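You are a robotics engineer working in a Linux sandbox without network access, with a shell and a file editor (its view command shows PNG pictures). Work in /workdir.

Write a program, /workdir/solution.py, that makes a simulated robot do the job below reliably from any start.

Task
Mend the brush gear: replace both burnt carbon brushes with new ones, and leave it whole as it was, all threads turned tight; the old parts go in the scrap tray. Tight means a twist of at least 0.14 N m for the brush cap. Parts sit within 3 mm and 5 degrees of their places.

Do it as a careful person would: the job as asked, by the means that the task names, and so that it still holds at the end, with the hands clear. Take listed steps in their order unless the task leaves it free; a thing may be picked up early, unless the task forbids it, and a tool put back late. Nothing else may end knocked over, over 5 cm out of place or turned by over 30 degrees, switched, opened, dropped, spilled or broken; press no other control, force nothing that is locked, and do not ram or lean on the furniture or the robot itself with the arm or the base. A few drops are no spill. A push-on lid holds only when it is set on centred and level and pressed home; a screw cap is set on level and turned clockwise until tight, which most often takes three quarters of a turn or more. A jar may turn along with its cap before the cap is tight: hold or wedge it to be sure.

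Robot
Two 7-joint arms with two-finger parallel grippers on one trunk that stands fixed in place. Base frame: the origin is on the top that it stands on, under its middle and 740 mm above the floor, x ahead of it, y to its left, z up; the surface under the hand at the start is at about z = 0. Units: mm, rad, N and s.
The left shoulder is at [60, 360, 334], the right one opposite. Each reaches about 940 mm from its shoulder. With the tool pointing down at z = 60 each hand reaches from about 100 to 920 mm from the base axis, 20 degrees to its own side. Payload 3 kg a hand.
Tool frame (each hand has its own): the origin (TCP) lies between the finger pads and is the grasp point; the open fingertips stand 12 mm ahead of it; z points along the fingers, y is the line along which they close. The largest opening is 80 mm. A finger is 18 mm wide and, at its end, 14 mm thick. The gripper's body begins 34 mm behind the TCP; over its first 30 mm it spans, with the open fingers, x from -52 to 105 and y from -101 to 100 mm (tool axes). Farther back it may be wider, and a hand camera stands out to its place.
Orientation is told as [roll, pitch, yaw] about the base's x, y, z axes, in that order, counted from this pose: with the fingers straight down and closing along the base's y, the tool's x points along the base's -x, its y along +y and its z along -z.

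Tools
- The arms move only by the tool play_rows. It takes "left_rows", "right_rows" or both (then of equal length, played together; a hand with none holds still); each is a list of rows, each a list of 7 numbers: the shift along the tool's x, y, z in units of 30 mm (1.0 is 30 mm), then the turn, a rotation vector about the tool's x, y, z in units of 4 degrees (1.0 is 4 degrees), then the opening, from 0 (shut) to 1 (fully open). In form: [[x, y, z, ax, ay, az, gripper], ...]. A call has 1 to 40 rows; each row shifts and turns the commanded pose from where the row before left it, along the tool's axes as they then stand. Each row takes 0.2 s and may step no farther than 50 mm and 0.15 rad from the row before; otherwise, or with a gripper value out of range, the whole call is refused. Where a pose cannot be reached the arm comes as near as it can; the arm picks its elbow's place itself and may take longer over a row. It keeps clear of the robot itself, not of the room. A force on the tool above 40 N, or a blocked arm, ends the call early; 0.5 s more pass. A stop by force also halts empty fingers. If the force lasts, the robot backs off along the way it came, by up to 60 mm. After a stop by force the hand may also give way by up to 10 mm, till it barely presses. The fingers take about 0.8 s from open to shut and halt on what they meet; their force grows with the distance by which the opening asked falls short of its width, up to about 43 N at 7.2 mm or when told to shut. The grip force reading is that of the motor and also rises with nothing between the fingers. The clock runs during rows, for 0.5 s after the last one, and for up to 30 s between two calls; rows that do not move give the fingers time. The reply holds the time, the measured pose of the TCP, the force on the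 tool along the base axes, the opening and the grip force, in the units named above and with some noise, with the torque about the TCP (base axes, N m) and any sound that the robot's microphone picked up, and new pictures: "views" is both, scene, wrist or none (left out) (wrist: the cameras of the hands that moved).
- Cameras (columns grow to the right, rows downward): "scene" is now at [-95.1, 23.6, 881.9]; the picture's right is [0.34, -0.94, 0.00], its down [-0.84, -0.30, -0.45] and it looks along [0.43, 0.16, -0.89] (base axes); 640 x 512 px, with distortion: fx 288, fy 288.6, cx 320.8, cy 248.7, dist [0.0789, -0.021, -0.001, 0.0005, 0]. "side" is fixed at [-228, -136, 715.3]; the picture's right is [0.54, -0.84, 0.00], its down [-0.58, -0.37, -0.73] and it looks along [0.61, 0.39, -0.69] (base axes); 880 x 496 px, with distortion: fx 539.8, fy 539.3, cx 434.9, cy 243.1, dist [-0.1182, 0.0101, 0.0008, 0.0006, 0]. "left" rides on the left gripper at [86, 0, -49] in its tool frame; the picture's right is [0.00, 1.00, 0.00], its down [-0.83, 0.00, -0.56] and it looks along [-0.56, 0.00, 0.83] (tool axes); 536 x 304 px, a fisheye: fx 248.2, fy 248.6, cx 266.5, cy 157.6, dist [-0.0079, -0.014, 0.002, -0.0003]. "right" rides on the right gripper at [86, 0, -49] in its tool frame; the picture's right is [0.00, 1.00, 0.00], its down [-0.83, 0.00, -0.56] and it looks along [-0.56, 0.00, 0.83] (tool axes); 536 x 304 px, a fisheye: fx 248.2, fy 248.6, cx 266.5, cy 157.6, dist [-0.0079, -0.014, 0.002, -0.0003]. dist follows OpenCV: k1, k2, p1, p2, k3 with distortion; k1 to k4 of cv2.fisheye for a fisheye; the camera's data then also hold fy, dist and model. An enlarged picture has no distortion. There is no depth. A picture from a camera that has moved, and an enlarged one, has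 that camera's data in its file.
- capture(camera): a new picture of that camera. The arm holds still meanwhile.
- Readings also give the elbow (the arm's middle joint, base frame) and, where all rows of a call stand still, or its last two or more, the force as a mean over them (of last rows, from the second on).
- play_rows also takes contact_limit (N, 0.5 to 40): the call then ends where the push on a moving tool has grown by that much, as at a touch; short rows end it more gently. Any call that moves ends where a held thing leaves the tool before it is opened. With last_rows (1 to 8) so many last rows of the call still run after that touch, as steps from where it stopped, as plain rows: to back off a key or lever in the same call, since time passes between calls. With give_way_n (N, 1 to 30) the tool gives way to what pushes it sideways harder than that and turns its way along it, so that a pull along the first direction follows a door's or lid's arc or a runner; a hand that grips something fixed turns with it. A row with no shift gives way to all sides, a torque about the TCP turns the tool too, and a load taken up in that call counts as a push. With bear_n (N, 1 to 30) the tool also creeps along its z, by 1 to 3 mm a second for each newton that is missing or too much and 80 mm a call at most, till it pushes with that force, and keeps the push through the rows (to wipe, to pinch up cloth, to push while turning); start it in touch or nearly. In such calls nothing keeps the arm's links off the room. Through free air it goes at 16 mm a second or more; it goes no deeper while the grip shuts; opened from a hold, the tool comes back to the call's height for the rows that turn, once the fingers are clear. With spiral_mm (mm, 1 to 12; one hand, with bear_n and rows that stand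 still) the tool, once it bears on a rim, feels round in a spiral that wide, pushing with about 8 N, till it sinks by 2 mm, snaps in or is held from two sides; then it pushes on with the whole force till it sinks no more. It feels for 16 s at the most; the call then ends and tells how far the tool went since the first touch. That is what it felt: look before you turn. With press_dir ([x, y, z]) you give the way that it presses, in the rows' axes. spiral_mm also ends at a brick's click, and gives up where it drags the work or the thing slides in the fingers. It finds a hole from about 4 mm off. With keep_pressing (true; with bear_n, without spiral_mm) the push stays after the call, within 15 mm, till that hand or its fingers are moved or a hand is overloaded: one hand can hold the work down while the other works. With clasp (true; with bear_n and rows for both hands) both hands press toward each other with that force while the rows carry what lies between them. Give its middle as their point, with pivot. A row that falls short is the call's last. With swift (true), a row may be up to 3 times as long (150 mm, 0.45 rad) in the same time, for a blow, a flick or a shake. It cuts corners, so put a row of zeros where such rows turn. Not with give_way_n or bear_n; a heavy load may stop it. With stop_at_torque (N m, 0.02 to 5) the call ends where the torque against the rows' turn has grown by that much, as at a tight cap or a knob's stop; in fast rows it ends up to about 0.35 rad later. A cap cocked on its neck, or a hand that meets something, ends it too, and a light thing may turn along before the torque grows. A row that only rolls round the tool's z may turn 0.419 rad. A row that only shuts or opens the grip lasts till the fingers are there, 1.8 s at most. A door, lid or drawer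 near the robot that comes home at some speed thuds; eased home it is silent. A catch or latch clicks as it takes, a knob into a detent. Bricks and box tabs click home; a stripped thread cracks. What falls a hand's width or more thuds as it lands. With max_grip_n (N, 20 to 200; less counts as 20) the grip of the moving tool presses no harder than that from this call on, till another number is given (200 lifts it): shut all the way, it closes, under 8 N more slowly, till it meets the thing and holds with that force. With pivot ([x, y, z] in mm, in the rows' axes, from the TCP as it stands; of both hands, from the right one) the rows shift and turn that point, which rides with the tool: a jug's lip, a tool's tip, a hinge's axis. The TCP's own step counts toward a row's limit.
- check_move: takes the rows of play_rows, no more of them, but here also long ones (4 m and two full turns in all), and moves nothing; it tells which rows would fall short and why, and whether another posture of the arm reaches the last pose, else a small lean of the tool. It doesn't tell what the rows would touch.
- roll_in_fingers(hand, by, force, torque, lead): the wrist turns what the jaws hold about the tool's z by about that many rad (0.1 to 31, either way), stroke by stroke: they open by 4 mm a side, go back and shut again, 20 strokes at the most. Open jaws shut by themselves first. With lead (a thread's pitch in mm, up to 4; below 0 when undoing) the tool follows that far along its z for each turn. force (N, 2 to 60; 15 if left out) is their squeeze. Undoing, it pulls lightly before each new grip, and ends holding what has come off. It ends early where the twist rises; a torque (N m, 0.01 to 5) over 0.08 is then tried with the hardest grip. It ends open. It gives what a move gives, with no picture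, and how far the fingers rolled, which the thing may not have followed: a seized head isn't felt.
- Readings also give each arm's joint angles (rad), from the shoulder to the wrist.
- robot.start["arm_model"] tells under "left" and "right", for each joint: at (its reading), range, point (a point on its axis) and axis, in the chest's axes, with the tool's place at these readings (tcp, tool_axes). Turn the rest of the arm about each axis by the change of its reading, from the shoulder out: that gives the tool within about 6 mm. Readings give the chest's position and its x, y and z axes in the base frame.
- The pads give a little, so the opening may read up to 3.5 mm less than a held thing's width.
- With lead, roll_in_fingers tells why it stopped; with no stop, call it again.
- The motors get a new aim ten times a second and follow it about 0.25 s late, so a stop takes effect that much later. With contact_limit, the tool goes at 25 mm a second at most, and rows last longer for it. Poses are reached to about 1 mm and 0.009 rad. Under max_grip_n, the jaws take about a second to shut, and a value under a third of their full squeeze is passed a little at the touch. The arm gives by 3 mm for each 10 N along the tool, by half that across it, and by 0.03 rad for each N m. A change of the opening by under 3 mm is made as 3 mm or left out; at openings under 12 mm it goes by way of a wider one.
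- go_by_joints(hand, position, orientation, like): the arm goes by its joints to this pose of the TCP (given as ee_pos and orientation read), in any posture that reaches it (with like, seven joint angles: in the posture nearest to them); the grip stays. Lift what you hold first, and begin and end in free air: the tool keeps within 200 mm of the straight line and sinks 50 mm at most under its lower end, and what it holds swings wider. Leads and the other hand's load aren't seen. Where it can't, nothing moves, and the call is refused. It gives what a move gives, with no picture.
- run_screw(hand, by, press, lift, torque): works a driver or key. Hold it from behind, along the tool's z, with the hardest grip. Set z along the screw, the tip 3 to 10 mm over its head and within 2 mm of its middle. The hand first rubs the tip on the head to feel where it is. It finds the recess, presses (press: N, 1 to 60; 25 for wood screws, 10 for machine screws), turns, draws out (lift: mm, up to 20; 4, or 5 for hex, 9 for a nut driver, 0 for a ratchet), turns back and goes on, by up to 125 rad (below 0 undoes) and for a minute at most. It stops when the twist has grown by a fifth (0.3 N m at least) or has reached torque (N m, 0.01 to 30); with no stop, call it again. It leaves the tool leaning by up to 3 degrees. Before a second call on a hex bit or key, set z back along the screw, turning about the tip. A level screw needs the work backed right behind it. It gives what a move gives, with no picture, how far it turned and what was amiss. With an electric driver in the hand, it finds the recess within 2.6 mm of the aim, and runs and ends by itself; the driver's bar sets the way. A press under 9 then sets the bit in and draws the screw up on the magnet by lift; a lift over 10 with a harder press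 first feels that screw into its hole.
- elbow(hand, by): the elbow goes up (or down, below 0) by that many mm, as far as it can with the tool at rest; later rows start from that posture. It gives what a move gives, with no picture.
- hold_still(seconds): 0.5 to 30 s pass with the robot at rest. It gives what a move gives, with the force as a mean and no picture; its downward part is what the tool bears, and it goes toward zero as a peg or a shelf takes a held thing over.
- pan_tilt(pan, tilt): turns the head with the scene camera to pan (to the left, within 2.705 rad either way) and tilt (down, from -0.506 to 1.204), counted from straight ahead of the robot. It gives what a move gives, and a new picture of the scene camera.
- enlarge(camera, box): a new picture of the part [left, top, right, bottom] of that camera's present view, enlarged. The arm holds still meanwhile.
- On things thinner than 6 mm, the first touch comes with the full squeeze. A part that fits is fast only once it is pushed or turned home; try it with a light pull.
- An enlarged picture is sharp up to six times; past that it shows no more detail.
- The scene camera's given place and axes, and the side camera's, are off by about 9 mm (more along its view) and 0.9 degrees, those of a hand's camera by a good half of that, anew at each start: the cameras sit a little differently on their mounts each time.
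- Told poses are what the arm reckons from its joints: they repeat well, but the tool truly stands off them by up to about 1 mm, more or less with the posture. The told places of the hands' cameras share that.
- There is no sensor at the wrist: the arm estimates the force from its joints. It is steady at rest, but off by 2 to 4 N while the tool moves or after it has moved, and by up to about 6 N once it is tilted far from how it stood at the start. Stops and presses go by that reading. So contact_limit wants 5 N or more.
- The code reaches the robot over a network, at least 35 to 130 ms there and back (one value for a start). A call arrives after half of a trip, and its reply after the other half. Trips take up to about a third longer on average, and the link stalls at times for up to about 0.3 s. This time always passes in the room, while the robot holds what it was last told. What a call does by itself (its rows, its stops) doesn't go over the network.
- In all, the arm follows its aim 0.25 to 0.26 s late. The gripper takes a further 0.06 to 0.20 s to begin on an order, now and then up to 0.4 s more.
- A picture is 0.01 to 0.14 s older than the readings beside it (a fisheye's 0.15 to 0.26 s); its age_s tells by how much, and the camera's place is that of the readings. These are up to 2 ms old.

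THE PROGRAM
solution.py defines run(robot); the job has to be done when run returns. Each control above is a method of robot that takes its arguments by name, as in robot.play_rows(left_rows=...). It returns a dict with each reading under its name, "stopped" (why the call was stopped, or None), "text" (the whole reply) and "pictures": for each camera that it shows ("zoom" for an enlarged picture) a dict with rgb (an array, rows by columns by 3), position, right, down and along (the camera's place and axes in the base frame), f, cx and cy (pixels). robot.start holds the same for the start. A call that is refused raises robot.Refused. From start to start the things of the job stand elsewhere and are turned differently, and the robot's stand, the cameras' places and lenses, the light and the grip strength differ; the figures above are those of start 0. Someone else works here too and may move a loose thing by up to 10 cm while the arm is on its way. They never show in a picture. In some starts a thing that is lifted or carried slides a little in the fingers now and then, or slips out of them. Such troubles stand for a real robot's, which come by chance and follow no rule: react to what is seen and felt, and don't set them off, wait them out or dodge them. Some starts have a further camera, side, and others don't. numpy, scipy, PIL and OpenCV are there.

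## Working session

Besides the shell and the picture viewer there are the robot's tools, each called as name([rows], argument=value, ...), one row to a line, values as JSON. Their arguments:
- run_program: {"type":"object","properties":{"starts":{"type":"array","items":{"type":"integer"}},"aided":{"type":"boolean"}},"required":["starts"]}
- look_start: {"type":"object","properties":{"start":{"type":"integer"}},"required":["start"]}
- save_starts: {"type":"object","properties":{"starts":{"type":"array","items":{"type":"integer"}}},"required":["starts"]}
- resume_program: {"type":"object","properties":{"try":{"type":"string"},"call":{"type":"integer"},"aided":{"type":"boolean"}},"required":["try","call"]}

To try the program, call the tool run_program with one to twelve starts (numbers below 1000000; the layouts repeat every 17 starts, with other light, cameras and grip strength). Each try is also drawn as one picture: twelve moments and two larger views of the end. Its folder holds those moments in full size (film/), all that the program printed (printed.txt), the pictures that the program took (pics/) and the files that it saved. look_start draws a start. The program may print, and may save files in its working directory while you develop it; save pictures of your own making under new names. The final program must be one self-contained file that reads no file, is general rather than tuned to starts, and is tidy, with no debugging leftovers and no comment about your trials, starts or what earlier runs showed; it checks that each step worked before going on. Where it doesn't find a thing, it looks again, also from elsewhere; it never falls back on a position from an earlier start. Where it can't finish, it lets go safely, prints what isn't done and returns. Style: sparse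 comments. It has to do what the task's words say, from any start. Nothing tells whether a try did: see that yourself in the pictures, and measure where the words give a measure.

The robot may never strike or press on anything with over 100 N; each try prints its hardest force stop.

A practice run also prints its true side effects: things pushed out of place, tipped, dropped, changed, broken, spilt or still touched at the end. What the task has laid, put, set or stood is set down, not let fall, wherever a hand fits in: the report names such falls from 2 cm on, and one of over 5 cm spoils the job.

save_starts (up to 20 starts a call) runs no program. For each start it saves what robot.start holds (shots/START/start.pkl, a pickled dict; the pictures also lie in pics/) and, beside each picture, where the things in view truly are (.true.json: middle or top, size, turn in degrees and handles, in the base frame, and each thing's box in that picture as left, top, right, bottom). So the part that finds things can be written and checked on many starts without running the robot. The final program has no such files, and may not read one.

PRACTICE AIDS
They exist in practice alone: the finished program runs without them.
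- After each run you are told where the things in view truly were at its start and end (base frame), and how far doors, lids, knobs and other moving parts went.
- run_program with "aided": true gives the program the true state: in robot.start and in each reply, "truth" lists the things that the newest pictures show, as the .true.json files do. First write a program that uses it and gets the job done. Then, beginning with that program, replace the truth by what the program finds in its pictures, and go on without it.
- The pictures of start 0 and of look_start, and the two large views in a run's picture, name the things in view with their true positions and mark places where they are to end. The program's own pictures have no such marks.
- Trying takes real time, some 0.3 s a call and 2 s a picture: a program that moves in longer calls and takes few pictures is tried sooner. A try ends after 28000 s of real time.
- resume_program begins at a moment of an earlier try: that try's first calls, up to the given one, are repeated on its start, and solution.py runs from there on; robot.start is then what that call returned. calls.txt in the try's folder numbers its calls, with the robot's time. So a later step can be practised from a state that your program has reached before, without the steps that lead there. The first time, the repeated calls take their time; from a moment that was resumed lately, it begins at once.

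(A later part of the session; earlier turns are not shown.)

run_program(starts=[1,3,8,12,13,14,15,16,19,21,24,28], aided=true)

```text
start 1: the program ran to its end; ended at 231 s after 162 calls; force stops 0; side effects: br new0 is still touched; picture: runs/016_start1/film.png
truly, at the start (base frame, mm): new carbon brush middle [231.0, 426.0, 23.0], turned 59.0 degrees; new carbon brush middle [340.0, 293.0, 23.0], turned 44.0 degrees; brush guard middle [325.0, 99.0, 104.0], turned -135.0 degrees; scrap top [487.0, 224.0, 4.0], turned -30.0 degrees; leaflet middle [639.0, 59.0, 133.0], turned -130.0 degrees; yellow coil middle [559.0, 495.0, 12.0], turned -116.0 degrees; blue coil middle [626.0, 569.0, 12.0], turned -150.0 degrees; scrap tray middle [487.0, 224.0, 15.0], turned -30.0 degrees; blue coil middle [626.0, 428.0, 12.0], turned -139.0 degrees; red coil middle [689.0, 499.0, 12.0], turned -155.0 degrees
truly, at the end (base frame, mm): new carbon brush middle [231.0, 426.0, 35.0], turned 58.0 degrees; new carbon brush middle [340.0, 293.0, 23.0], turned 44.0 degrees; brush cap middle [125.0, 123.0, 14.0], turned 158.0 degrees; brush cap middle [260.0, 315.0, 14.0], turned -135.0 degrees; brush guard middle [220.0, 191.0, 30.0], turned -90.0 degrees; burnt carbon brush middle [510.0, 214.0, 27.0], turned -135.0 degrees; burnt carbon brush middle [464.0, 239.0, 27.0], turned -135.0 degrees; scrap top [487.0, 225.0, 4.0], turned -30.0 degrees; scrap tray middle [487.0, 225.0, 15.0], turned -30.0 degrees; yellow coil middle [559.0, 495.0, 12.0], turned -116.0 degrees; blue coil middle [626.0, 428.0, 12.0], turned -139.0 degrees; blue coil middle [626.0, 569.0, 12.0], turned -150.0 degrees; hand nut middle [668.0, 350.0, 8.0], turned -135.0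 degrees
<run_path>.Trouble: there is no way to where the hand is needed

start 3: the program ran to its end; ended at 348 s after 268 calls; force stops 0; side effects: none; picture: runs/016_start3/film.png
truly, at the start (base frame, mm): new carbon brush middle [94.0, 56.0, 23.0], turned -133.0 degrees; new carbon brush middle [189.0, 81.0, 23.0], turned 163.0 degrees; brush guard middle [219.0, -7.0, 104.0], turned -135.0 degrees; scrap top [369.0, 123.0, 4.0], turned 135.0 degrees; leaflet middle [510.0, -24.0, 133.0], turned -135.0 degrees; blue coil middle [520.0, 322.0, 12.0], turned -139.0 degrees; hand nut middle [562.0, 244.0, 8.0], turned -135.0 degrees; red coil middle [583.0, 392.0, 12.0], turned -155.0 degrees; connection board middle [651.0, 297.0, 9.0], turned -135.0 degrees; yellow coil middle [453.0, 389.0, 12.0], turned -116.0 degrees; blue coil middle [520.0, 463.0, 12.0], turned -150.0 degrees; scrap tray middle [369.0, 123.0, 15.0], turned 135.0 degrees
truly, at the end (base frame, mm): new carbon brush middle [244.0, 18.0, 81.0], turned 45.0 degrees; new carbon brush middle [189.0, 81.0, 23.0], turned 163.0 degrees; brush cap middle [222.0, 250.0, 14.0], turned 89.0 degrees; brush cap middle [265.0, 326.0, 14.0], turned -135.0 degrees; brush guard middle [145.0, 145.0, 30.0], turned -135.0 degrees; burnt carbon brush middle [389.0, 105.0, 27.0], turned -135.0 degrees; burnt carbon brush middle [352.0, 141.0, 27.0], turned -135.0 degrees; scrap top [369.0, 123.0, 4.0], turned 135.0 degrees; scrap tray middle [369.0, 123.0, 15.0], turned 135.0 degrees; leaflet middle [510.0, -24.0, 133.0], turned -135.0 degrees
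lost new brush [188.4  81.6  23. ] yaw0.0 z[  0.   0. 100.] 252.7
found new brush [188.   81.6  23. ] yaw163.9 z[  0.   0. 100.] 265.8
lost new brush [188.   81.6  23. ] yaw0.0 z[  0.   0. 100.] 273.0
found new brush [188.1  81.5  23. ] yaw164.1 z[  0.   0. 100.] 286.7
lost new brush [188.1  81.5  23. ] yaw0.0 z[  0.   0. 100.] 294.2
found new brush [188.   81.4  23. ] yaw164.1 z[  0.   0. 100.] 307.3
lost new brush [188.   81.4  23. ] yaw0.0 z[  0.   0. 100.] 314.4
found new brush [188.1  81.5  23. ] yaw164.3 z[  0.   0. 100.] 327.5
lost new brush [188.1  81.5  23. ] yaw0.0 z[  0.   0. 100.] 334.2
found new brush [188.1  81.6  23. ] yaw164.3 z[  0.   0. 100.] 347.5
<run_path>.Trouble: a new brush keeps getting away

start 8: the program ran to its end; ended at 339 s after 255 calls; force stops 0; side effects: none; picture: runs/016_start8/film.png
truly, at the start (base frame, mm): new carbon brush middle [394.0, 89.0, 31.0], turned 41.0 degrees; new carbon brush middle [156.0, 149.0, 23.0], turned 9.0 degrees; brush guard middle [290.0, 64.0, 104.0], turned -135.0 degrees; scrap top [503.0, 215.0, 4.0], turned -91.0 degrees; leaflet middle [559.0, -50.0, 133.0], turned -136.0 degrees; yellow coil middle [523.0, 460.0, 12.0], turned -116.0 degrees; blue coil middle [590.0, 392.0, 12.0], turned -139.0 degrees; scrap tray middle [503.0, 215.0, 15.0], turned -91.0 degrees; hand nut middle [633.0, 315.0, 8.0], turned -135.0 degrees; blue coil middle [590.0, 534.0, 12.0], turned -150.0 degrees; red coil middle [654.0, 463.0, 12.0], turned -155.0 degrees
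truly, at the end (base frame, mm): new carbon brush middle [265.0, 39.0, 81.0], turned 45.0 degrees; new carbon brush middle [315.0, 88.0, 81.0], turned 45.0 degrees; brush cap middle [315.0, 88.0, 94.0], turned -116.0 degrees; brush cap middle [86.0, 175.0, 14.0], turned -135.0 degrees; brush guard middle [220.0, 189.0, 30.0], turned -90.0 degrees; burnt carbon brush middle [504.0, 191.0, 27.0], turned -135.0 degrees; burnt carbon brush middle [504.0, 243.0, 27.0], turned -134.0 degrees; scrap top [503.0, 215.0, 4.0], turned -91.0 degrees; scrap tray middle [503.0, 215.0, 15.0], turned -91.0 degrees
lost brush cap [ 85.6 175.7  14. ] yaw0.0 z[  0.   0. 100.] 334.6
<run_path>.Trouble: a brush cap cannot be found

start 12: the program ran to its end; ended at 259 s after 164 calls; force stops 0; side effects: none; picture: runs/016_start12/film.png
truly, at the start (base frame, mm): new carbon brush middle [296.0, 248.0, 23.0], turned 165.0 degrees; new carbon brush middle [406.0, 158.0, 6.0], turned 85.0 degrees; brush guard middle [290.0, 64.0, 104.0], turned -135.0 degrees; scrap top [484.0, 214.0, 4.0], turned -146.0 degrees; leaflet middle [561.0, -9.0, 133.0], turned -127.0 degrees; yellow coil middle [523.0, 460.0, 12.0], turned -116.0 degrees; blue coil middle [590.0, 392.0, 12.0], turned -139.0 degrees; blue coil middle [590.0, 534.0, 12.0], turned -150.0 degrees; red coil middle [654.0, 463.0, 12.0], turned -155.0 degrees; hand nut middle [633.0, 315.0, 8.0], turned -135.0 degrees; scrap tray middle [484.0, 214.0, 15.0], turned -146.0 degrees; connection board middle [721.0, 368.0, 9.0], turned -135.0 degrees
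truly, at the end (base frame, mm): new carbon brush middle [315.0, 89.0, 81.0], turned 46.0 degrees; new carbon brush middle [406.0, 158.0, 6.0], turned 85.0 degrees; brush cap middle [71.0, 116.0, 14.0], turned 135.0 degrees; brush cap middle [233.0, 293.0, 14.0], turned 179.0 degrees; brush guard middle [190.0, 159.0, 30.0], turned -135.0 degrees; burnt carbon brush middle [465.0, 199.0, 27.0], turned -135.0 degrees; burnt carbon brush middle [507.0, 228.0, 27.0], turned -135.0 degrees; scrap top [484.0, 214.0, 4.0], turned -146.0 degrees; scrap tray middle [484.0, 214.0, 15.0], turned -146.0 degrees; leaflet middle [561.0, -9.0, 133.0], turned -127.0 degrees; hand nut middle [633.0, 315.0, 8.0], turned -135.0 degrees; blue coil middle [590.0, 392.0, 12.0], turned -139.0 degrees; yellow coil middle [523.0, 460.0, 12.0], turned -116.0 degrees
<run_path>.Trouble: the hand cannot get at a new brush

start 13: the program ran to its end; ended at 418 s after 288 calls; force stops 0; side effects: none; picture: runs/016_start13/film.png
truly, at the start (base frame, mm): new carbon brush middle [327.0, 311.0, 23.0], turned 62.0 degrees; new carbon brush middle [430.0, 430.0, 23.0], turned 156.0 degrees; brush guard middle [290.0, 64.0, 104.0], turned -135.0 degrees; scrap top [462.0, 209.0, 4.0], turned -146.0 degrees; leaflet middle [558.0, -40.0, 133.0], turned -144.0 degrees; yellow coil middle [523.0, 460.0, 12.0], turned -116.0 degrees; scrap tray middle [462.0, 209.0, 15.0], turned -146.0 degrees; blue coil middle [590.0, 534.0, 12.0], turned -150.0 degrees; blue coil middle [590.0, 392.0, 12.0], turned -139.0 degrees; red coil middle [654.0, 463.0, 12.0], turned -155.0 degrees
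truly, at the end (base frame, mm): new carbon brush middle [315.0, 88.0, 81.0], turned 45.0 degrees; new carbon brush middle [265.0, 39.0, 81.0], turned -135.0 degrees; brush guard middle [290.0, 64.0, 104.0], turned -135.0 degrees; burnt carbon brush middle [443.0, 195.0, 27.0], turned -135.0 degrees; burnt carbon brush middle [486.0, 224.0, 27.0], turned -135.0 degrees; scrap top [462.0, 209.0, 4.0], turned -146.0 degrees; leaflet middle [558.0, -40.0, 133.0], turned -144.0 degrees; scrap tray middle [462.0, 209.0, 15.0], turned -146.0 degrees
end 417.8

start 14: the program ran to its end; ended at 233 s after 154 calls; force stops 0; side effects: none; picture: runs/016_start14/film.png
truly, at the start (base frame, mm): new carbon brush middle [399.0, 200.0, 6.0], turned -172.0 degrees; new carbon brush middle [164.0, 131.0, 23.0], turned 95.0 degrees; brush guard middle [290.0, 64.0, 104.0], turned -135.0 degrees; scrap top [495.0, 240.0, 4.0], turned -128.0 degrees; leaflet middle [612.0, 7.0, 133.0], turned -143.0 degrees; yellow coil middle [523.0, 460.0, 12.0], turned -116.0 degrees; blue coil middle [590.0, 392.0, 12.0], turned -139.0 degrees; blue coil middle [590.0, 534.0, 12.0], turned -150.0 degrees; red coil middle [654.0, 463.0, 12.0], turned -155.0 degrees; scrap tray middle [495.0, 240.0, 15.0], turned -128.0 degrees; hand nut middle [633.0, 315.0, 8.0], turned -135.0 degrees
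truly, at the end (base frame, mm): new carbon brush middle [399.0, 200.0, 6.0], turned -172.0 degrees; new carbon brush middle [315.0, 88.0, 81.0], turned 45.0 degrees; brush cap middle [103.0, 84.0, 14.0], turned 136.0 degrees; brush cap middle [266.0, 312.0, 14.0], turned -135.0 degrees; brush guard middle [221.0, 190.0, 30.0], turned -90.0 degrees; burnt carbon brush middle [480.0, 220.0, 27.0], turned -135.0 degrees; burnt carbon brush middle [512.0, 261.0, 27.0], turned -135.0 degrees; scrap top [495.0, 240.0, 4.0], turned -128.0 degrees; scrap tray middle [495.0, 240.0, 15.0], turned -128.0 degrees; leaflet middle [612.0, 7.0, 133.0], turned -143.0 degrees; hand nut middle [633.0, 315.0, 8.0], turned -135.0 degrees; blue coil middle [590.0, 392.0, 12.0], turned -139.0 degrees; yellow coil middle [523.0, 460.0, 12.0], turned -116.0 degrees
<run_path>.Trouble: the hand cannot get at a new brush

start 15: the program ran to its end; ended at 225 s after 157 calls; force stops 0; side effects: none; picture: runs/016_start15/film.png
truly, at the start (base frame, mm): new carbon brush middle [382.0, -24.0, 23.0], turned -84.0 degrees; new carbon brush middle [241.0, 256.0, 23.0], turned 0.0 degrees; brush guard middle [290.0, 64.0, 104.0], turned -135.0 degrees; scrap top [490.0, 194.0, 4.0], turned -147.0 degrees; leaflet middle [556.0, -63.0, 133.0], turned -142.0 degrees; yellow coil middle [523.0, 460.0, 12.0], turned -116.0 degrees; blue coil middle [590.0, 392.0, 12.0], turned -139.0 degrees; blue coil middle [590.0, 534.0, 12.0], turned -150.0 degrees; red coil middle [654.0, 463.0, 12.0], turned -155.0 degrees; hand nut middle [633.0, 315.0, 8.0], turned -135.0 degrees; scrap tray middle [490.0, 194.0, 15.0], turned -147.0 degrees; connection board middle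 [721.0, 368.0, 9.0], turned -135.0 degrees
truly, at the end (base frame, mm): new carbon brush middle [382.0, -24.0, 23.0], turned -84.0 degrees; new carbon brush middle [315.0, 88.0, 81.0], turned 45.0 degrees; brush cap middle [70.0, 116.0, 14.0], turned -133.0 degrees; brush cap middle [280.0, 325.0, 14.0], turned -134.0 degrees; brush guard middle [188.0, 160.0, 30.0], turned -135.0 degrees; burnt carbon brush middle [471.0, 181.0, 27.0], turned -135.0 degrees; burnt carbon brush middle [514.0, 210.0, 27.0], turned -135.0 degrees; scrap top [490.0, 194.0, 4.0], turned -147.0 degrees; scrap tray middle [490.0, 194.0, 15.0], turned -147.0 degrees; leaflet middle [556.0, -63.0, 133.0], turned -142.0 degrees; hand nut middle [633.0, 315.0, 8.0], turned -135.0 degrees; blue coil middle [590.0, 392.0, 12.0], turned -139.0 degrees; yellow coil middle [523.0, 460.0, 12.0], turned -116.0 degrees
<run_path>.Trouble: the hand cannot get at a new brush

start 16: the program ran to its end; ended at 243 s after 164 calls; force stops 0; side effects: none; picture: runs/016_start16/film.png
truly, at the start (base frame, mm): new carbon brush middle [154.0, 131.0, 23.0], turned -133.0 degrees; new carbon brush middle [326.0, -24.0, 23.0], turned 0.0 degrees; brush guard middle [290.0, 64.0, 104.0], turned -135.0 degrees; scrap top [487.0, 162.0, 4.0], turned -129.0 degrees; leaflet middle [539.0, -44.0, 133.0], turned -135.0 degrees; yellow coil middle [523.0, 460.0, 12.0], turned -116.0 degrees; blue coil middle [590.0, 392.0, 12.0], turned -139.0 degrees; hand nut middle [633.0, 315.0, 8.0], turned -135.0 degrees; blue coil middle [590.0, 534.0, 12.0], turned -150.0 degrees; red coil middle [654.0, 463.0, 12.0], turned -155.0 degrees; scrap tray middle [487.0, 162.0, 15.0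], turned -129.0 degrees; connection board middle [721.0, 368.0, 9.0], turned -135.0 degrees
truly, at the end (base frame, mm): new carbon brush middle [314.0, 88.0, 81.0], turned -135.0 degrees; new carbon brush middle [326.0, -24.0, 23.0], turned 0.0 degrees; brush cap middle [61.0, 121.0, 19.0], turned -118.0 degrees; brush cap middle [266.0, 312.0, 14.0], turned -134.0 degrees; brush guard middle [221.0, 191.0, 30.0], turned -135.0 degrees; burnt carbon brush middle [469.0, 143.0, 27.0], turned -135.0 degrees; burnt carbon brush middle [501.0, 183.0, 27.0], turned -135.0 degrees; scrap top [487.0, 163.0, 4.0], turned -129.0 degrees; scrap tray middle [487.0, 163.0, 15.0], turned -129.0 degrees; leaflet middle [539.0, -44.0, 133.0], turned -135.0 degrees; hand nut middle [633.0, 315.0, 8.0], turned -135.0 degrees; blue coil middle [590.0, 392.0, 12.0], turned -139.0 degrees; yellow coil middle [523.0, 460.0, 12.0], turned -116.0 degrees
<run_path>.Trouble: the hand cannot get at a new brush

start 19: the program ran to its end; ended at 446 s after 307 calls; force stops 0; side effects: none; picture: runs/016_start19/film.png
truly, at the start (base frame, mm): new carbon brush middle [259.0, 173.0, 23.0], turned 34.0 degrees; new carbon brush middle [384.0, 428.0, 23.0], turned -92.0 degrees; brush guard middle [325.0, 99.0, 104.0], turned -135.0 degrees; scrap top [512.0, 263.0, 4.0], turned 54.0 degrees; leaflet middle [550.0, -36.0, 133.0], turned -120.0 degrees; yellow coil middle [559.0, 495.0, 12.0], turned -116.0 degrees; blue coil middle [626.0, 569.0, 12.0], turned -150.0 degrees; blue coil middle [626.0, 428.0, 12.0], turned -139.0 degrees; scrap tray middle [512.0, 263.0, 15.0], turned 54.0 degrees; red coil middle [689.0, 499.0, 12.0], turned -155.0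 degrees; hand nut middle [668.0, 350.0, 8.0], turned -135.0 degrees
truly, at the end (base frame, mm): new carbon brush middle [350.0, 124.0, 81.0], turned 45.0 degrees; new carbon brush middle [300.0, 74.0, 81.0], turned -135.0 degrees; brush guard middle [325.0, 99.0, 104.0], turned -135.0 degrees; burnt carbon brush middle [496.0, 241.0, 27.0], turned -135.0 degrees; burnt carbon brush middle [527.0, 284.0, 27.0], turned -135.0 degrees; scrap top [512.0, 263.0, 4.0], turned 54.0 degrees; leaflet middle [550.0, -36.0, 133.0], turned -120.0 degrees; scrap tray middle [512.0, 263.0, 15.0], turned 54.0 degrees
end 445.5

start 21: the program ran to its end; ended at 419 s after 277 calls; force stops 0; side effects: none; picture: runs/016_start21/film.png
truly, at the start (base frame, mm): new carbon brush middle [225.0, 216.0, 23.0], turned -112.0 degrees; new carbon brush middle [255.0, 184.0, 23.0], turned 30.0 degrees; brush guard middle [325.0, 99.0, 104.0], turned -135.0 degrees; scrap top [485.0, 221.0, 4.0], turned 169.0 degrees; leaflet middle [596.0, 25.0, 133.0], turned -140.0 degrees; yellow coil middle [559.0, 495.0, 12.0], turned -116.0 degrees; blue coil middle [626.0, 428.0, 12.0], turned -139.0 degrees; blue coil middle [626.0, 569.0, 12.0], turned -150.0 degrees; red coil middle [689.0, 499.0, 12.0], turned -155.0 degrees; hand nut middle [668.0, 350.0, 8.0], turned -135.0 degrees; scrap tray middle [485.0, 221.0, 15.0], turned 169.0 degrees; connection board middle [757.0, 403.0, 9.0], turned -135.0 degrees
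truly, at the end (base frame, mm): new carbon brush middle [350.0, 123.0, 81.0], turned -135.0 degrees; new carbon brush middle [300.0, 74.0, 81.0], turned 45.0 degrees; brush guard middle [325.0, 99.0, 104.0], turned -135.0 degrees; burnt carbon brush middle [512.0, 217.0, 27.0], turned -135.0 degrees; burnt carbon brush middle [461.0, 227.0, 27.0], turned -135.0 degrees; scrap top [485.0, 221.0, 4.0], turned 169.0 degrees; scrap tray middle [485.0, 221.0, 15.0], turned 169.0 degrees; leaflet middle [596.0, 25.0, 133.0], turned -140.0 degrees
end 419.2

start 24: the program ran to its end; ended at 373 s after 229 calls; force stops 0; side effects: br cap1 is still touched; picture: runs/016_start24/film.png
truly, at the start (base frame, mm): new carbon brush middle [529.0, 237.0, 23.0], turned 172.0 degrees; new carbon brush middle [159.0, 182.0, 23.0], turned -9.0 degrees; brush guard middle [290.0, 64.0, 104.0], turned -135.0 degrees; scrap top [458.0, 144.0, 4.0], turned 134.0 degrees; leaflet middle [590.0, -2.0, 133.0], turned -136.0 degrees; yellow coil middle [523.0, 460.0, 12.0], turned -116.0 degrees; blue coil middle [590.0, 392.0, 12.0], turned -139.0 degrees; hand nut middle [633.0, 315.0, 8.0], turned -135.0 degrees; scrap tray middle [458.0, 144.0, 15.0], turned 134.0 degrees; red coil middle [654.0, 463.0, 12.0], turned -155.0 degrees; blue coil middle [590.0, 534.0, 12.0], turned -150.0 degrees; connection board middle [721.0, 368.0, 9.0], turned -135.0 degrees
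truly, at the end (base frame, mm): new carbon brush middle [265.0, 39.0, 81.0], turned -135.0 degrees; new carbon brush middle [315.0, 88.0, 81.0], turned 45.0 degrees; brush cap middle [315.0, 88.0, 94.0], turned -116.0 degrees; brush cap middle [259.0, 43.0, 137.0], turned -114.0 degrees; brush guard middle [235.0, 204.0, 30.0], turned -90.0 degrees; burnt carbon brush middle [476.0, 124.0, 27.0], turned -135.0 degrees; burnt carbon brush middle [440.0, 161.0, 27.0], turned -135.0 degrees; scrap top [458.0, 144.0, 4.0], turned 134.0 degrees; scrap tray middle [458.0, 144.0, 15.0], turned 134.0 degrees; leaflet middle [590.0, -2.0, 133.0], turned -136.0 degrees
lost scrap tray [457.  142.5   0. ] yaw0.0 z[  0.   0. 100.] 184.7
found scrap tray [457.7 143.6   0. ] yaw133.8 z[  0.   0. 100.] 199.6
<run_path>.Trouble: the arm cannot get to where it is needed

start 28: the program ran to its end; ended at 225 s after 139 calls; force stops 0; side effects: br burnt1 is still touched; picture: runs/016_start28/film.png
truly, at the start (base frame, mm): new carbon brush middle [232.0, 167.0, 23.0], turned 140.0 degrees; new carbon brush middle [460.0, 364.0, 23.0], turned -171.0 degrees; brush guard middle [290.0, 64.0, 104.0], turned -135.0 degrees; scrap top [492.0, 188.0, 4.0], turned -117.0 degrees; leaflet middle [561.0, -50.0, 133.0], turned -142.0 degrees; yellow coil middle [523.0, 460.0, 12.0], turned -116.0 degrees; blue coil middle [590.0, 392.0, 12.0], turned -139.0 degrees; blue coil middle [590.0, 534.0, 12.0], turned -150.0 degrees; red coil middle [654.0, 463.0, 12.0], turned -155.0 degrees; hand nut middle [633.0, 315.0, 8.0], turned -135.0 degrees; scrap tray middle [492.0, 188.0, 15.0], turned -117.0 degrees; connection board middle [721.0, 368.0, 9.0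], turned -135.0 degrees
truly, at the end (base frame, mm): new carbon brush middle [232.0, 167.0, 23.0], turned 140.0 degrees; new carbon brush middle [460.0, 364.0, 23.0], turned -171.0 degrees; brush cap middle [250.0, 249.0, 14.0], turned -135.0 degrees; brush cap middle [70.0, 115.0, 14.0], turned -91.0 degrees; brush guard middle [160.0, 129.0, 30.0], turned -90.0 degrees; burnt carbon brush middle [482.0, 166.0, 27.0], turned -135.0 degrees; burnt carbon brush middle [499.0, 198.0, 121.0], turned -135.0 degrees; scrap top [492.0, 188.0, 4.0], turned -117.0 degrees; scrap tray middle [492.0, 188.0, 15.0], turned -117.0 degrees; hand nut middle [633.0, 315.0, 8.0], turned -135.0 degrees; blue coil middle [590.0, 392.0, 12.0], turned -139.0 degrees; leaflet middle [561.0, -50.0, 133.0], turned -142.0 degrees; yellow coil middle [523.0, 460.0, 12.0], turned -116.0 degrees; connection board middle [721.0, 368.0, 9.0], turned -135.0 degrees; red coil middle [654.0, 463.0, 12.0], turned -155.0 degrees; blue coil middle [590.0, 534.0, 12.0], turned -150.0 degrees
<run_path>.Trouble: the scrap tray does not stay in its place
```

```bash
cd /workdir && cat build.sh && wc -l dev/*.py && ls runs | tail -20 && cat dev/geo.py dev/fit.py dev/shapes.py
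```

```text
cd /workdir; cat dev/{geo,fit,shapes,coarse,calib,sight,room,arm,dbg,hand,job,dbg_end}.py > solution.py; python -m pyflakes solution.py 2>/dev/null || python -m py_compile solution.py
   174 dev/arm.py
    62 dev/base.py
    26 dev/calib.py
    34 dev/coarse.py
   102 dev/dbg.py
    11 dev/dbg_end.py
    28 dev/e1.py
    30 dev/e10.py
    49 dev/e11.py
    38 dev/e12.py
    25 dev/e2.py
    32 dev/e3.py
    18 dev/e4.py
    26 dev/e5.py
    29 dev/e6.py
    29 dev/e7.py
    17 dev/e8.py
    30 dev/e9.py
   149 dev/fit.py
   129 dev/geo.py
   125 dev/geo_old.py
   289 dev/hand.py
   255 dev/job.py
    12 dev/mont.py
    48 dev/off.py
   112 dev/room.py
    40 dev/shapes.py
   151 dev/sight.py
     7 dev/t1.py
    23 dev/t10.py
     9 dev/t11.py
     8 dev/t2.py
    58 dev/t3.py
    31 dev/t4.py
     9 dev/t5.py
    20 dev/t6.py
    11 dev/t7.py
    18 dev/t8.py
    14 dev/t9.py
  2278 total
014_start46
014_start47
014_start48
014_start49
014_start50
015_start0
015_start12
015_start3
016_start1
016_start12
016_start13
016_start14
016_start15
016_start16
016_start19
016_start21
016_start24
016_start28
016_start3
016_start8
import copy
import functools
import math

import cv2
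import numpy as np
from scipy.optimize import least_squares
from scipy.spatial.transform import Rotation

UP = np.array([0.0, 0.0, 1.0])
DOWN0 = np.diag([-1.0, 1.0, -1.0])
rad = math.radians


def rotvec(v):
    return cv2.Rodrigues(np.asarray(v, float))[0]


def rot_z(a):
    return rotvec([0, 0, a])


def vec(*xyz):
    return np.array(xyz, float)


def wrap(a, period=2 * math.pi):
    return (a + period / 2) % period - period / 2


def ramp(x, zero, one):
    return np.clip((x - zero) / (one - zero), 0, 1)


class Pose:
    def __init__(self, p, R):
        self.p, self.R = np.array(p, float), np.array(R, float)

    def __call__(self, pts):
        return np.asarray(pts, float) @ self.R.T + self.p

    def __mul__(self, other):
        return Pose(self(other.p), self.R @ other.R)

    def local(self, pts):
        return (np.asarray(pts, float) - self.p) @ self.R

    def inv(self):
        return Pose(-self.R.T @ self.p, self.R.T)

    def moved(self, shift):
        return Pose(self.p + shift, self.R)

    @property
    def yaw(self):
        return math.atan2(self.R[1, 0], self.R[0, 0])


def flat(x, y, z, yaw):
    return Pose((x, y, z), rot_z(yaw))


def camera_pose(pic):
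    axes = np.column_stack([pic["right"], pic["down"], pic["along"]])
    return Pose(pic["position"], Rotation.from_matrix(axes).as_matrix())


class View:
    """An enlarged picture with its camera; `mount` is how the camera sits off its told place."""

    def __init__(self, pic, mount=None):
        self.pic = pic
        self.told, self.f, self.c = camera_pose(pic), pic["f"], vec(pic["cx"], pic["cy"])
        self.mount = np.zeros(6) if mount is None else mount
        self.soft = cv2.GaussianBlur(np.asarray(pic["rgb"], np.float32), (0, 0), 0.9) + 2
        self.h, self.w = self.soft.shape[:2]
        self.clear = np.pad(np.ones((self.h - 4, self.w - 4), np.float32), 2)
        level = cv2.GaussianBlur(self.soft.mean(-1), (0, 0), 3)[..., None] + 0.2 * np.median(self.soft)
        self.slope = np.dstack([np.gradient(self.soft, axis=1), np.gradient(self.soft, axis=0)]) / level
        self.depth, self.colour, self.levels = np.full((self.h, self.w), 1e4, np.float32), {}, {1: self}
        self.grain = max(0.006, np.percentile(np.linalg.norm(self.slope[..., :3], axis=-1), 45))

    def coarser(self, scale):
        """The same view with about `scale` times as many pixels a side."""
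        k = 2 ** -round(-math.log2(min(scale, 1)))
        if k not in self.levels:
            def shrink(img, how=cv2.INTER_AREA):
                return cv2.resize(img, None, fx=k, fy=k, interpolation=how)

            cx, cy = (self.c + 0.5) * k - 0.5
            small = View({**self.pic, "rgb": shrink(self.pic["rgb"]), "f": self.f * k, "cx": cx, "cy": cy}, self.mount)
            small.clear *= shrink(self.clear) > 0.99
            small.depth = shrink(self.depth, cv2.INTER_NEAREST)
            small.colour = {name: shrink(img) for name, img in self.colour.items()}
            self.levels[k] = small
        return self.levels[k]

    @property
    def pose(self):
        return self.told * Pose(self.mount[:3], rotvec(self.mount[3:]))

    def project(self, pts, pose=None):
        q = (pose or self.pose).local(pts)
        return np.clip(q[..., :2] / np.maximum(q[..., 2:], 1e-3) * self.f + self.c, -1e4, 1e4)

    def shows(self, pts):
        """Pixels of some points, and whether neither a finger nor a known thing hides them."""
        px = self.project(pts)
        return px, (sample(self.clear, px) > 0.99) & (self.pose.local(pts)[..., 2] < sample(self.depth, px) + 4)

    def cover(self, pts):
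        hull = cv2.convexHull(self.project(pts).astype(np.int32))
        cv2.fillConvexPoly(self.clear, hull, 0)
        cv2.polylines(self.clear, [hull], True, 0, 5)


def sample(img, px, how=cv2.INTER_LINEAR):
    shape = px.shape[:-1]
    m = px.reshape(-1, 2).astype(np.float32)
    pad = 1024 - len(m) % 1024
    m = np.vstack([m, np.zeros((pad, 2), np.float32)]).reshape(-1, 1024, 2)
    out = cv2.remap(img, m, None, how, borderMode=cv2.BORDER_REPLICATE)
    out = out.reshape(-1, *img.shape[2:])
    return out[:len(out) - pad].reshape(*shape, *img.shape[2:])


def grid(x0, x1, y0, y1, step, z):
    x, y = np.meshgrid(np.arange(x0, x1, step), np.arange(y0, y1, step), indexing="ij")
    return np.stack([x, y, np.full(x.shape, z)], -1).astype(float)


class Prism:
    """A convex upright solid; `edges` names those that a picture shows, `colour` how its faces look."""

    def __init__(self, corners, z0, z1, edges="top side foot", colour=None, step=3.0):
        a = np.column_stack([corners, np.zeros(len(corners))])
        b = np.roll(a, -1, 0)
        length = np.linalg.norm(b - a, axis=1)
        along = (b - a) / length[:, None]
        out = np.cross(along, UP)
        self.normals = np.vstack([out, UP, -UP])
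        self.offsets = np.r_[(out * a).sum(1), z1, -z0]
        self.corners = np.vstack([a + z0 * UP, a + z1 * UP])
        sharp = "crease" in edges
        rim, post = UP * (not sharp), UP * (not sharp or len(a) > 8)
        marks = []
        for i in range(len(a)):
            for t in spread(length[i], step):
                if "top" in edges:
                    marks.append([a[i] + t * along[i] + z1 * UP, along[i], UP, out[i], rim])
                if "foot" in edges:
                    marks.append([a[i] + t * along[i] + z0 * UP, along[i], -UP, out[i], rim])
            if "side" in edges:
                marks += [[a[i] + (z0 + t) * UP, UP, out[i - 1], out[i], post] for t in spread(z1 - z0, step)]
        self.marks = np.array(marks).reshape(-1, 5, 3)
        self.colour = colour
        middle = a.mean(0)
        skin = [(a[i] + t * along[i] + (z0 + h) * UP, out[i])
                for i in range(len(a)) for t in spread(length[i], 2 * step) for h in spread(z1 - z0, 2 * step)]
        skin += [(middle + k * (p - middle) + z * UP, way)
                 for p in a for k in (0.3, 0.6) for z, way in ((z0, -UP), (z1, UP))]
        self.skin = np.array(skin)

    def hides(self, pts, eye):
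        room = self.offsets - 0.4 - pts @ self.normals.T
        rate = (eye - pts) @ self.normals.T
        t = room / np.where(np.abs(rate) < 1e-9, 1e-9, rate)
        return np.where(rate < 0, t, 0).max(1) < np.where(rate >= 0, t, 1).min(1)


def spread(length, step):
    count = max(1, round(length / step))
    return (np.arange(count) + 0.5) * length / count


def block(x0, x1, y0, y1, z0, z1, *more):
    return Prism([(x0, y0), (x1, y0), (x1, y1), (x0, y1)], z0, z1, *more)


def drum(x, radius, z0, z1, *more):
    a = np.radians(np.arange(0, 360, 7.5))
    return Prism(np.column_stack([x + radius * np.cos(a), radius * np.sin(a)]), z0, z1, *more)


def facing(marks, eye):
    ray = eye - marks[:, 0]
    one, two = (ray * marks[:, 2]).sum(-1) > 0, (ray * marks[:, 3]).sum(-1) > 0
    return np.where(marks[:, 4, 2] > 0, one ^ two, one | two)


def outline(view, shape, pose):
    """The edge points of a shape that a view shows: points, pixels, normals and pixels per mm."""
    eye = pose.local(view.pose.p)
    marks = np.vstack([part.marks for part in shape])
    marks = marks[facing(marks, eye)]
    for part in shape:
        marks = marks[~part.hides(marks[:, 0], eye)]
    px, ok = view.shows(pose(marks[:, 0]))
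    way = view.project(pose(marks[:, 0] + 0.2 * marks[:, 1])) - px
    normal = way[:, ::-1] * [1, -1] / (np.linalg.norm(way, axis=1, keepdims=True) + 1e-9)
    scale = view.f / np.linalg.norm(marks[:, 0] - eye, axis=1)
    return marks[ok, 0], px[ok], normal[ok], scale[ok]


def faces(view, shape, part, pose):
    eye = pose.local(view.pose.p)
    pts, normal = part.skin[:, 0], part.skin[:, 1]
    pts = pts[((eye - pts) * normal).sum(1) > 0.2 * np.linalg.norm(eye - pts, axis=1)]
    for other in shape:
        pts = pts[~other.hides(pts, eye)]
    return pts


def edge_strength(view, px, normal):
    """Relative change of colour across the given normals."""
    slope = sample(view.slope, px)
    across = slope[..., :3] * normal[..., :1] + slope[..., 3:] * normal[..., 1:]
    return np.linalg.norm(across, axis=-1)


def find_edges(view, px, normal, span):
    steps = np.linspace(-1, 1, 25)
    way = normal[:, None] * (span[:, None] * steps)[..., None]
    side = normal[:, None, ::-1] * [1, -1]
    strength = np.mean([edge_strength(view, px[:, None] + way + k * side, normal[:, None]) for k in (-1.5, 0, 1.5)], 0)
    peak = (strength[:, 1:-1] >= strength[:, :-2]) & (strength[:, 1:-1] > strength[:, 2:])
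    best = (np.sqrt(strength[:, 1:-1]) * peak * np.exp(-0.7 * steps[1:-1] ** 2)).argmax(1) + 1
    a, b, c = (strength[np.arange(len(px)), best + k] for k in (-1, 0, 1))
    at = steps[best] + np.clip(0.5 * (a - c) / np.minimum(a - 2 * b + c, -1e-9), -0.5, 0.5) * (steps[1] - steps[0])
    return px + normal * (at * span)[:, None], np.clip(b / (4 * view.grain) - 0.5, 0, 1) * peak.any(1)


def nudged(pose, change):
    return Pose(pose.p + change[:3], rotvec(change[3:]) @ pose.R)


ON_TABLE = vec(30, 30, 0, 0, 0, 0.5)
SNUG, SLID = vec(1, 0.7, 1.5, 0, 0.004, 0), vec(5, 0.7, 8, 0, 0.15, 0)
SEATED = vec(0.5, 0.5, 6, 0, 0, 0)
FREE = vec(10, 10, 10, 0.15, 0.15, 0.15)


def fit(views, shape, pose, freedom=ON_TABLE, span=3.0, mount=None):
    """Moves a shape's edges onto those in the views; returns its pose and the share that matches."""
    prior = np.r_[freedom, vec(6, 6, 6, 0.012, 0.012, 0.012) * (mount is not None)]
    free = np.flatnonzero(prior)
    x = np.r_[np.zeros(6), np.zeros(6) if mount is None else mount]
    share = 0.0
    for reach in span * vec(1, 1, 0.7, 0.5, 0.35, 0.25, 0.2):
        found = []
        for view in views:
            pts, px, normal, scale = outline(view, shape, nudged(pose, x[:6]))
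            if len(pts) > 3:
                wide = np.maximum(reach * scale, 2.5)
                found.append((view, pts, normal, wide, *find_edges(view, px, normal, wide)))
        if not found:
            return pose, 0.0

        def misses(x):
            at = nudged(pose, x[:6])
            own = Pose(x[6:9], rotvec(x[9:]))
            return np.concatenate([((v.project(at(pts), None if mount is None else v.told * own) - to) * n).sum(1)
                                   for v, pts, n, _, to, _ in found])

        wide, trust = (np.concatenate([f[k] for f in found]) for k in (3, 5))
        miss = misses(x)
        slope = np.column_stack([(misses(x + 1e-3 * prior * (np.arange(12) == k)) - miss) * 1e3 for k in free])
        move = np.zeros(len(free))
        for _ in range(5):
            left = miss + slope @ move
            weight = trust / (1 + (left / (0.3 * wide)) ** 2) ** 2 / wide ** 2
            move = -np.linalg.solve(slope.T @ (slope * weight[:, None]) + np.eye(len(free)),
                                    slope.T @ (weight * miss) + x[free] / prior[free])
        x[free] += move * prior[free]
        if mount is not None:
            mount[:] = x[6:]
        share = np.mean(trust * (np.abs(left) < 0.5 * wide))
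    return nudged(pose, x[:6]), share


class Kind:
    """A sort of loose thing: its parts, how it can rest, and where and across which widths it is held."""

    def __init__(self, name, shape, rests, period, step, hold=0.0, widths=()):
        self.name, self.shape, self.rests, self.period, self.step = name, shape, rests, period, step
        self.hold, self.widths = hold, widths
        self.corners = np.vstack([part.corners for part in shape])
        self.skin = np.vstack([self.corners] + [part.skin[:, 0] for part in shape])
        self.size = np.linalg.norm(np.ptp(self.corners, axis=0)) / 2
        self.round = period[0] == 0

    def resting(self, x, y, floor, yaw, rest=np.eye(3)):
        R = rot_z(yaw) @ rest
        return Pose((x, y, floor - (self.corners @ R[2]).min()), R)


ALL, HALF, FULL = "top side foot crease", math.pi, 2 * math.pi
ON_END, ON_FACE, ON_EDGE, ON_HEAD = np.eye(3), rotvec([0, HALF / 2, 0]), rotvec([HALF / 2, 0, 0]), rotvec([HALF, 0, 0])

# The gear's frame lies on the table under the middle of the guard; x points away from the rotor.
PLATE = (-213.6, 115.3, -59.2, 55.3)
PLATE_TOP, DECK_TOP, NECK_TOP, TRAY_FLOOR = 8.0, 74.0, 88.0, 4.0
HOLDERS, BRUSH_SEAT, CAP_SEAT, CAP_LEAD = (35.0, -35.0), 81.0, 94.0, 2.0
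FRAME = [block(*PLATE, 0, PLATE_TOP), block(-63.5, 63.5, -54.6, 27.8, 65, DECK_TOP),
         block(-210, -63, -28, 28, 8, 70, ""), block(63, 99, -20, 20, 8, 64, ""), block(-56, 56, -50, 20, 8, 65, "")]
HOLDER = [drum(0, 18.5, DECK_TOP, 80, "top crease"), drum(0, 14.5, 80, NECK_TOP, "top"),
          block(-6.5, 6.5, -10.5, 10.5, NECK_TOP - 1, NECK_TOP, "top crease", None, 1.0)]

GUARD = Kind("guard", [block(-58.5, 58.5, -23.5, 23.5, DECK_TOP, 112.8, ALL, "brass"), block(-20, 20, -7, 7, 112, 134, "")],
             [ON_END], (HALF,), 3, 129, (None, 13.4))
CAP = Kind("brush cap", [drum(0, 18.8, -14, 11.5, "top side foot", "dark"), drum(0, 17, 11.5, 14, "top")],
           [ON_END], (0,), 2, 6, (37, 37))
NEW = Kind("new brush", [block(-6, 6, -10, 10, -23, 20.6, "top side foot", "dark"), block(-6, 6, -10, 10, 20.6, 23, ALL, "brass", 2)],
           [ON_END, ON_FACE, ON_EDGE], (HALF, FULL, FULL), 1.5, 21, (11.8, 19.8))
BURNT = Kind("burnt brush", [block(-6, 6, -10, 10, -23, 20.6, "top side foot", "rust"), block(-6, 6, -10, 10, 20.6, 23)],
             [ON_END, ON_FACE, ON_EDGE], (HALF, HALF, HALF), 1.5, 21, (11.8, 19.8))
TRAY = Kind("scrap tray", [block(-69, 69, -49, 49, 0, 30, "top side foot", "red", 6)], [ON_END], (HALF,), 4)
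GEAR = FRAME + GUARD.shape
```

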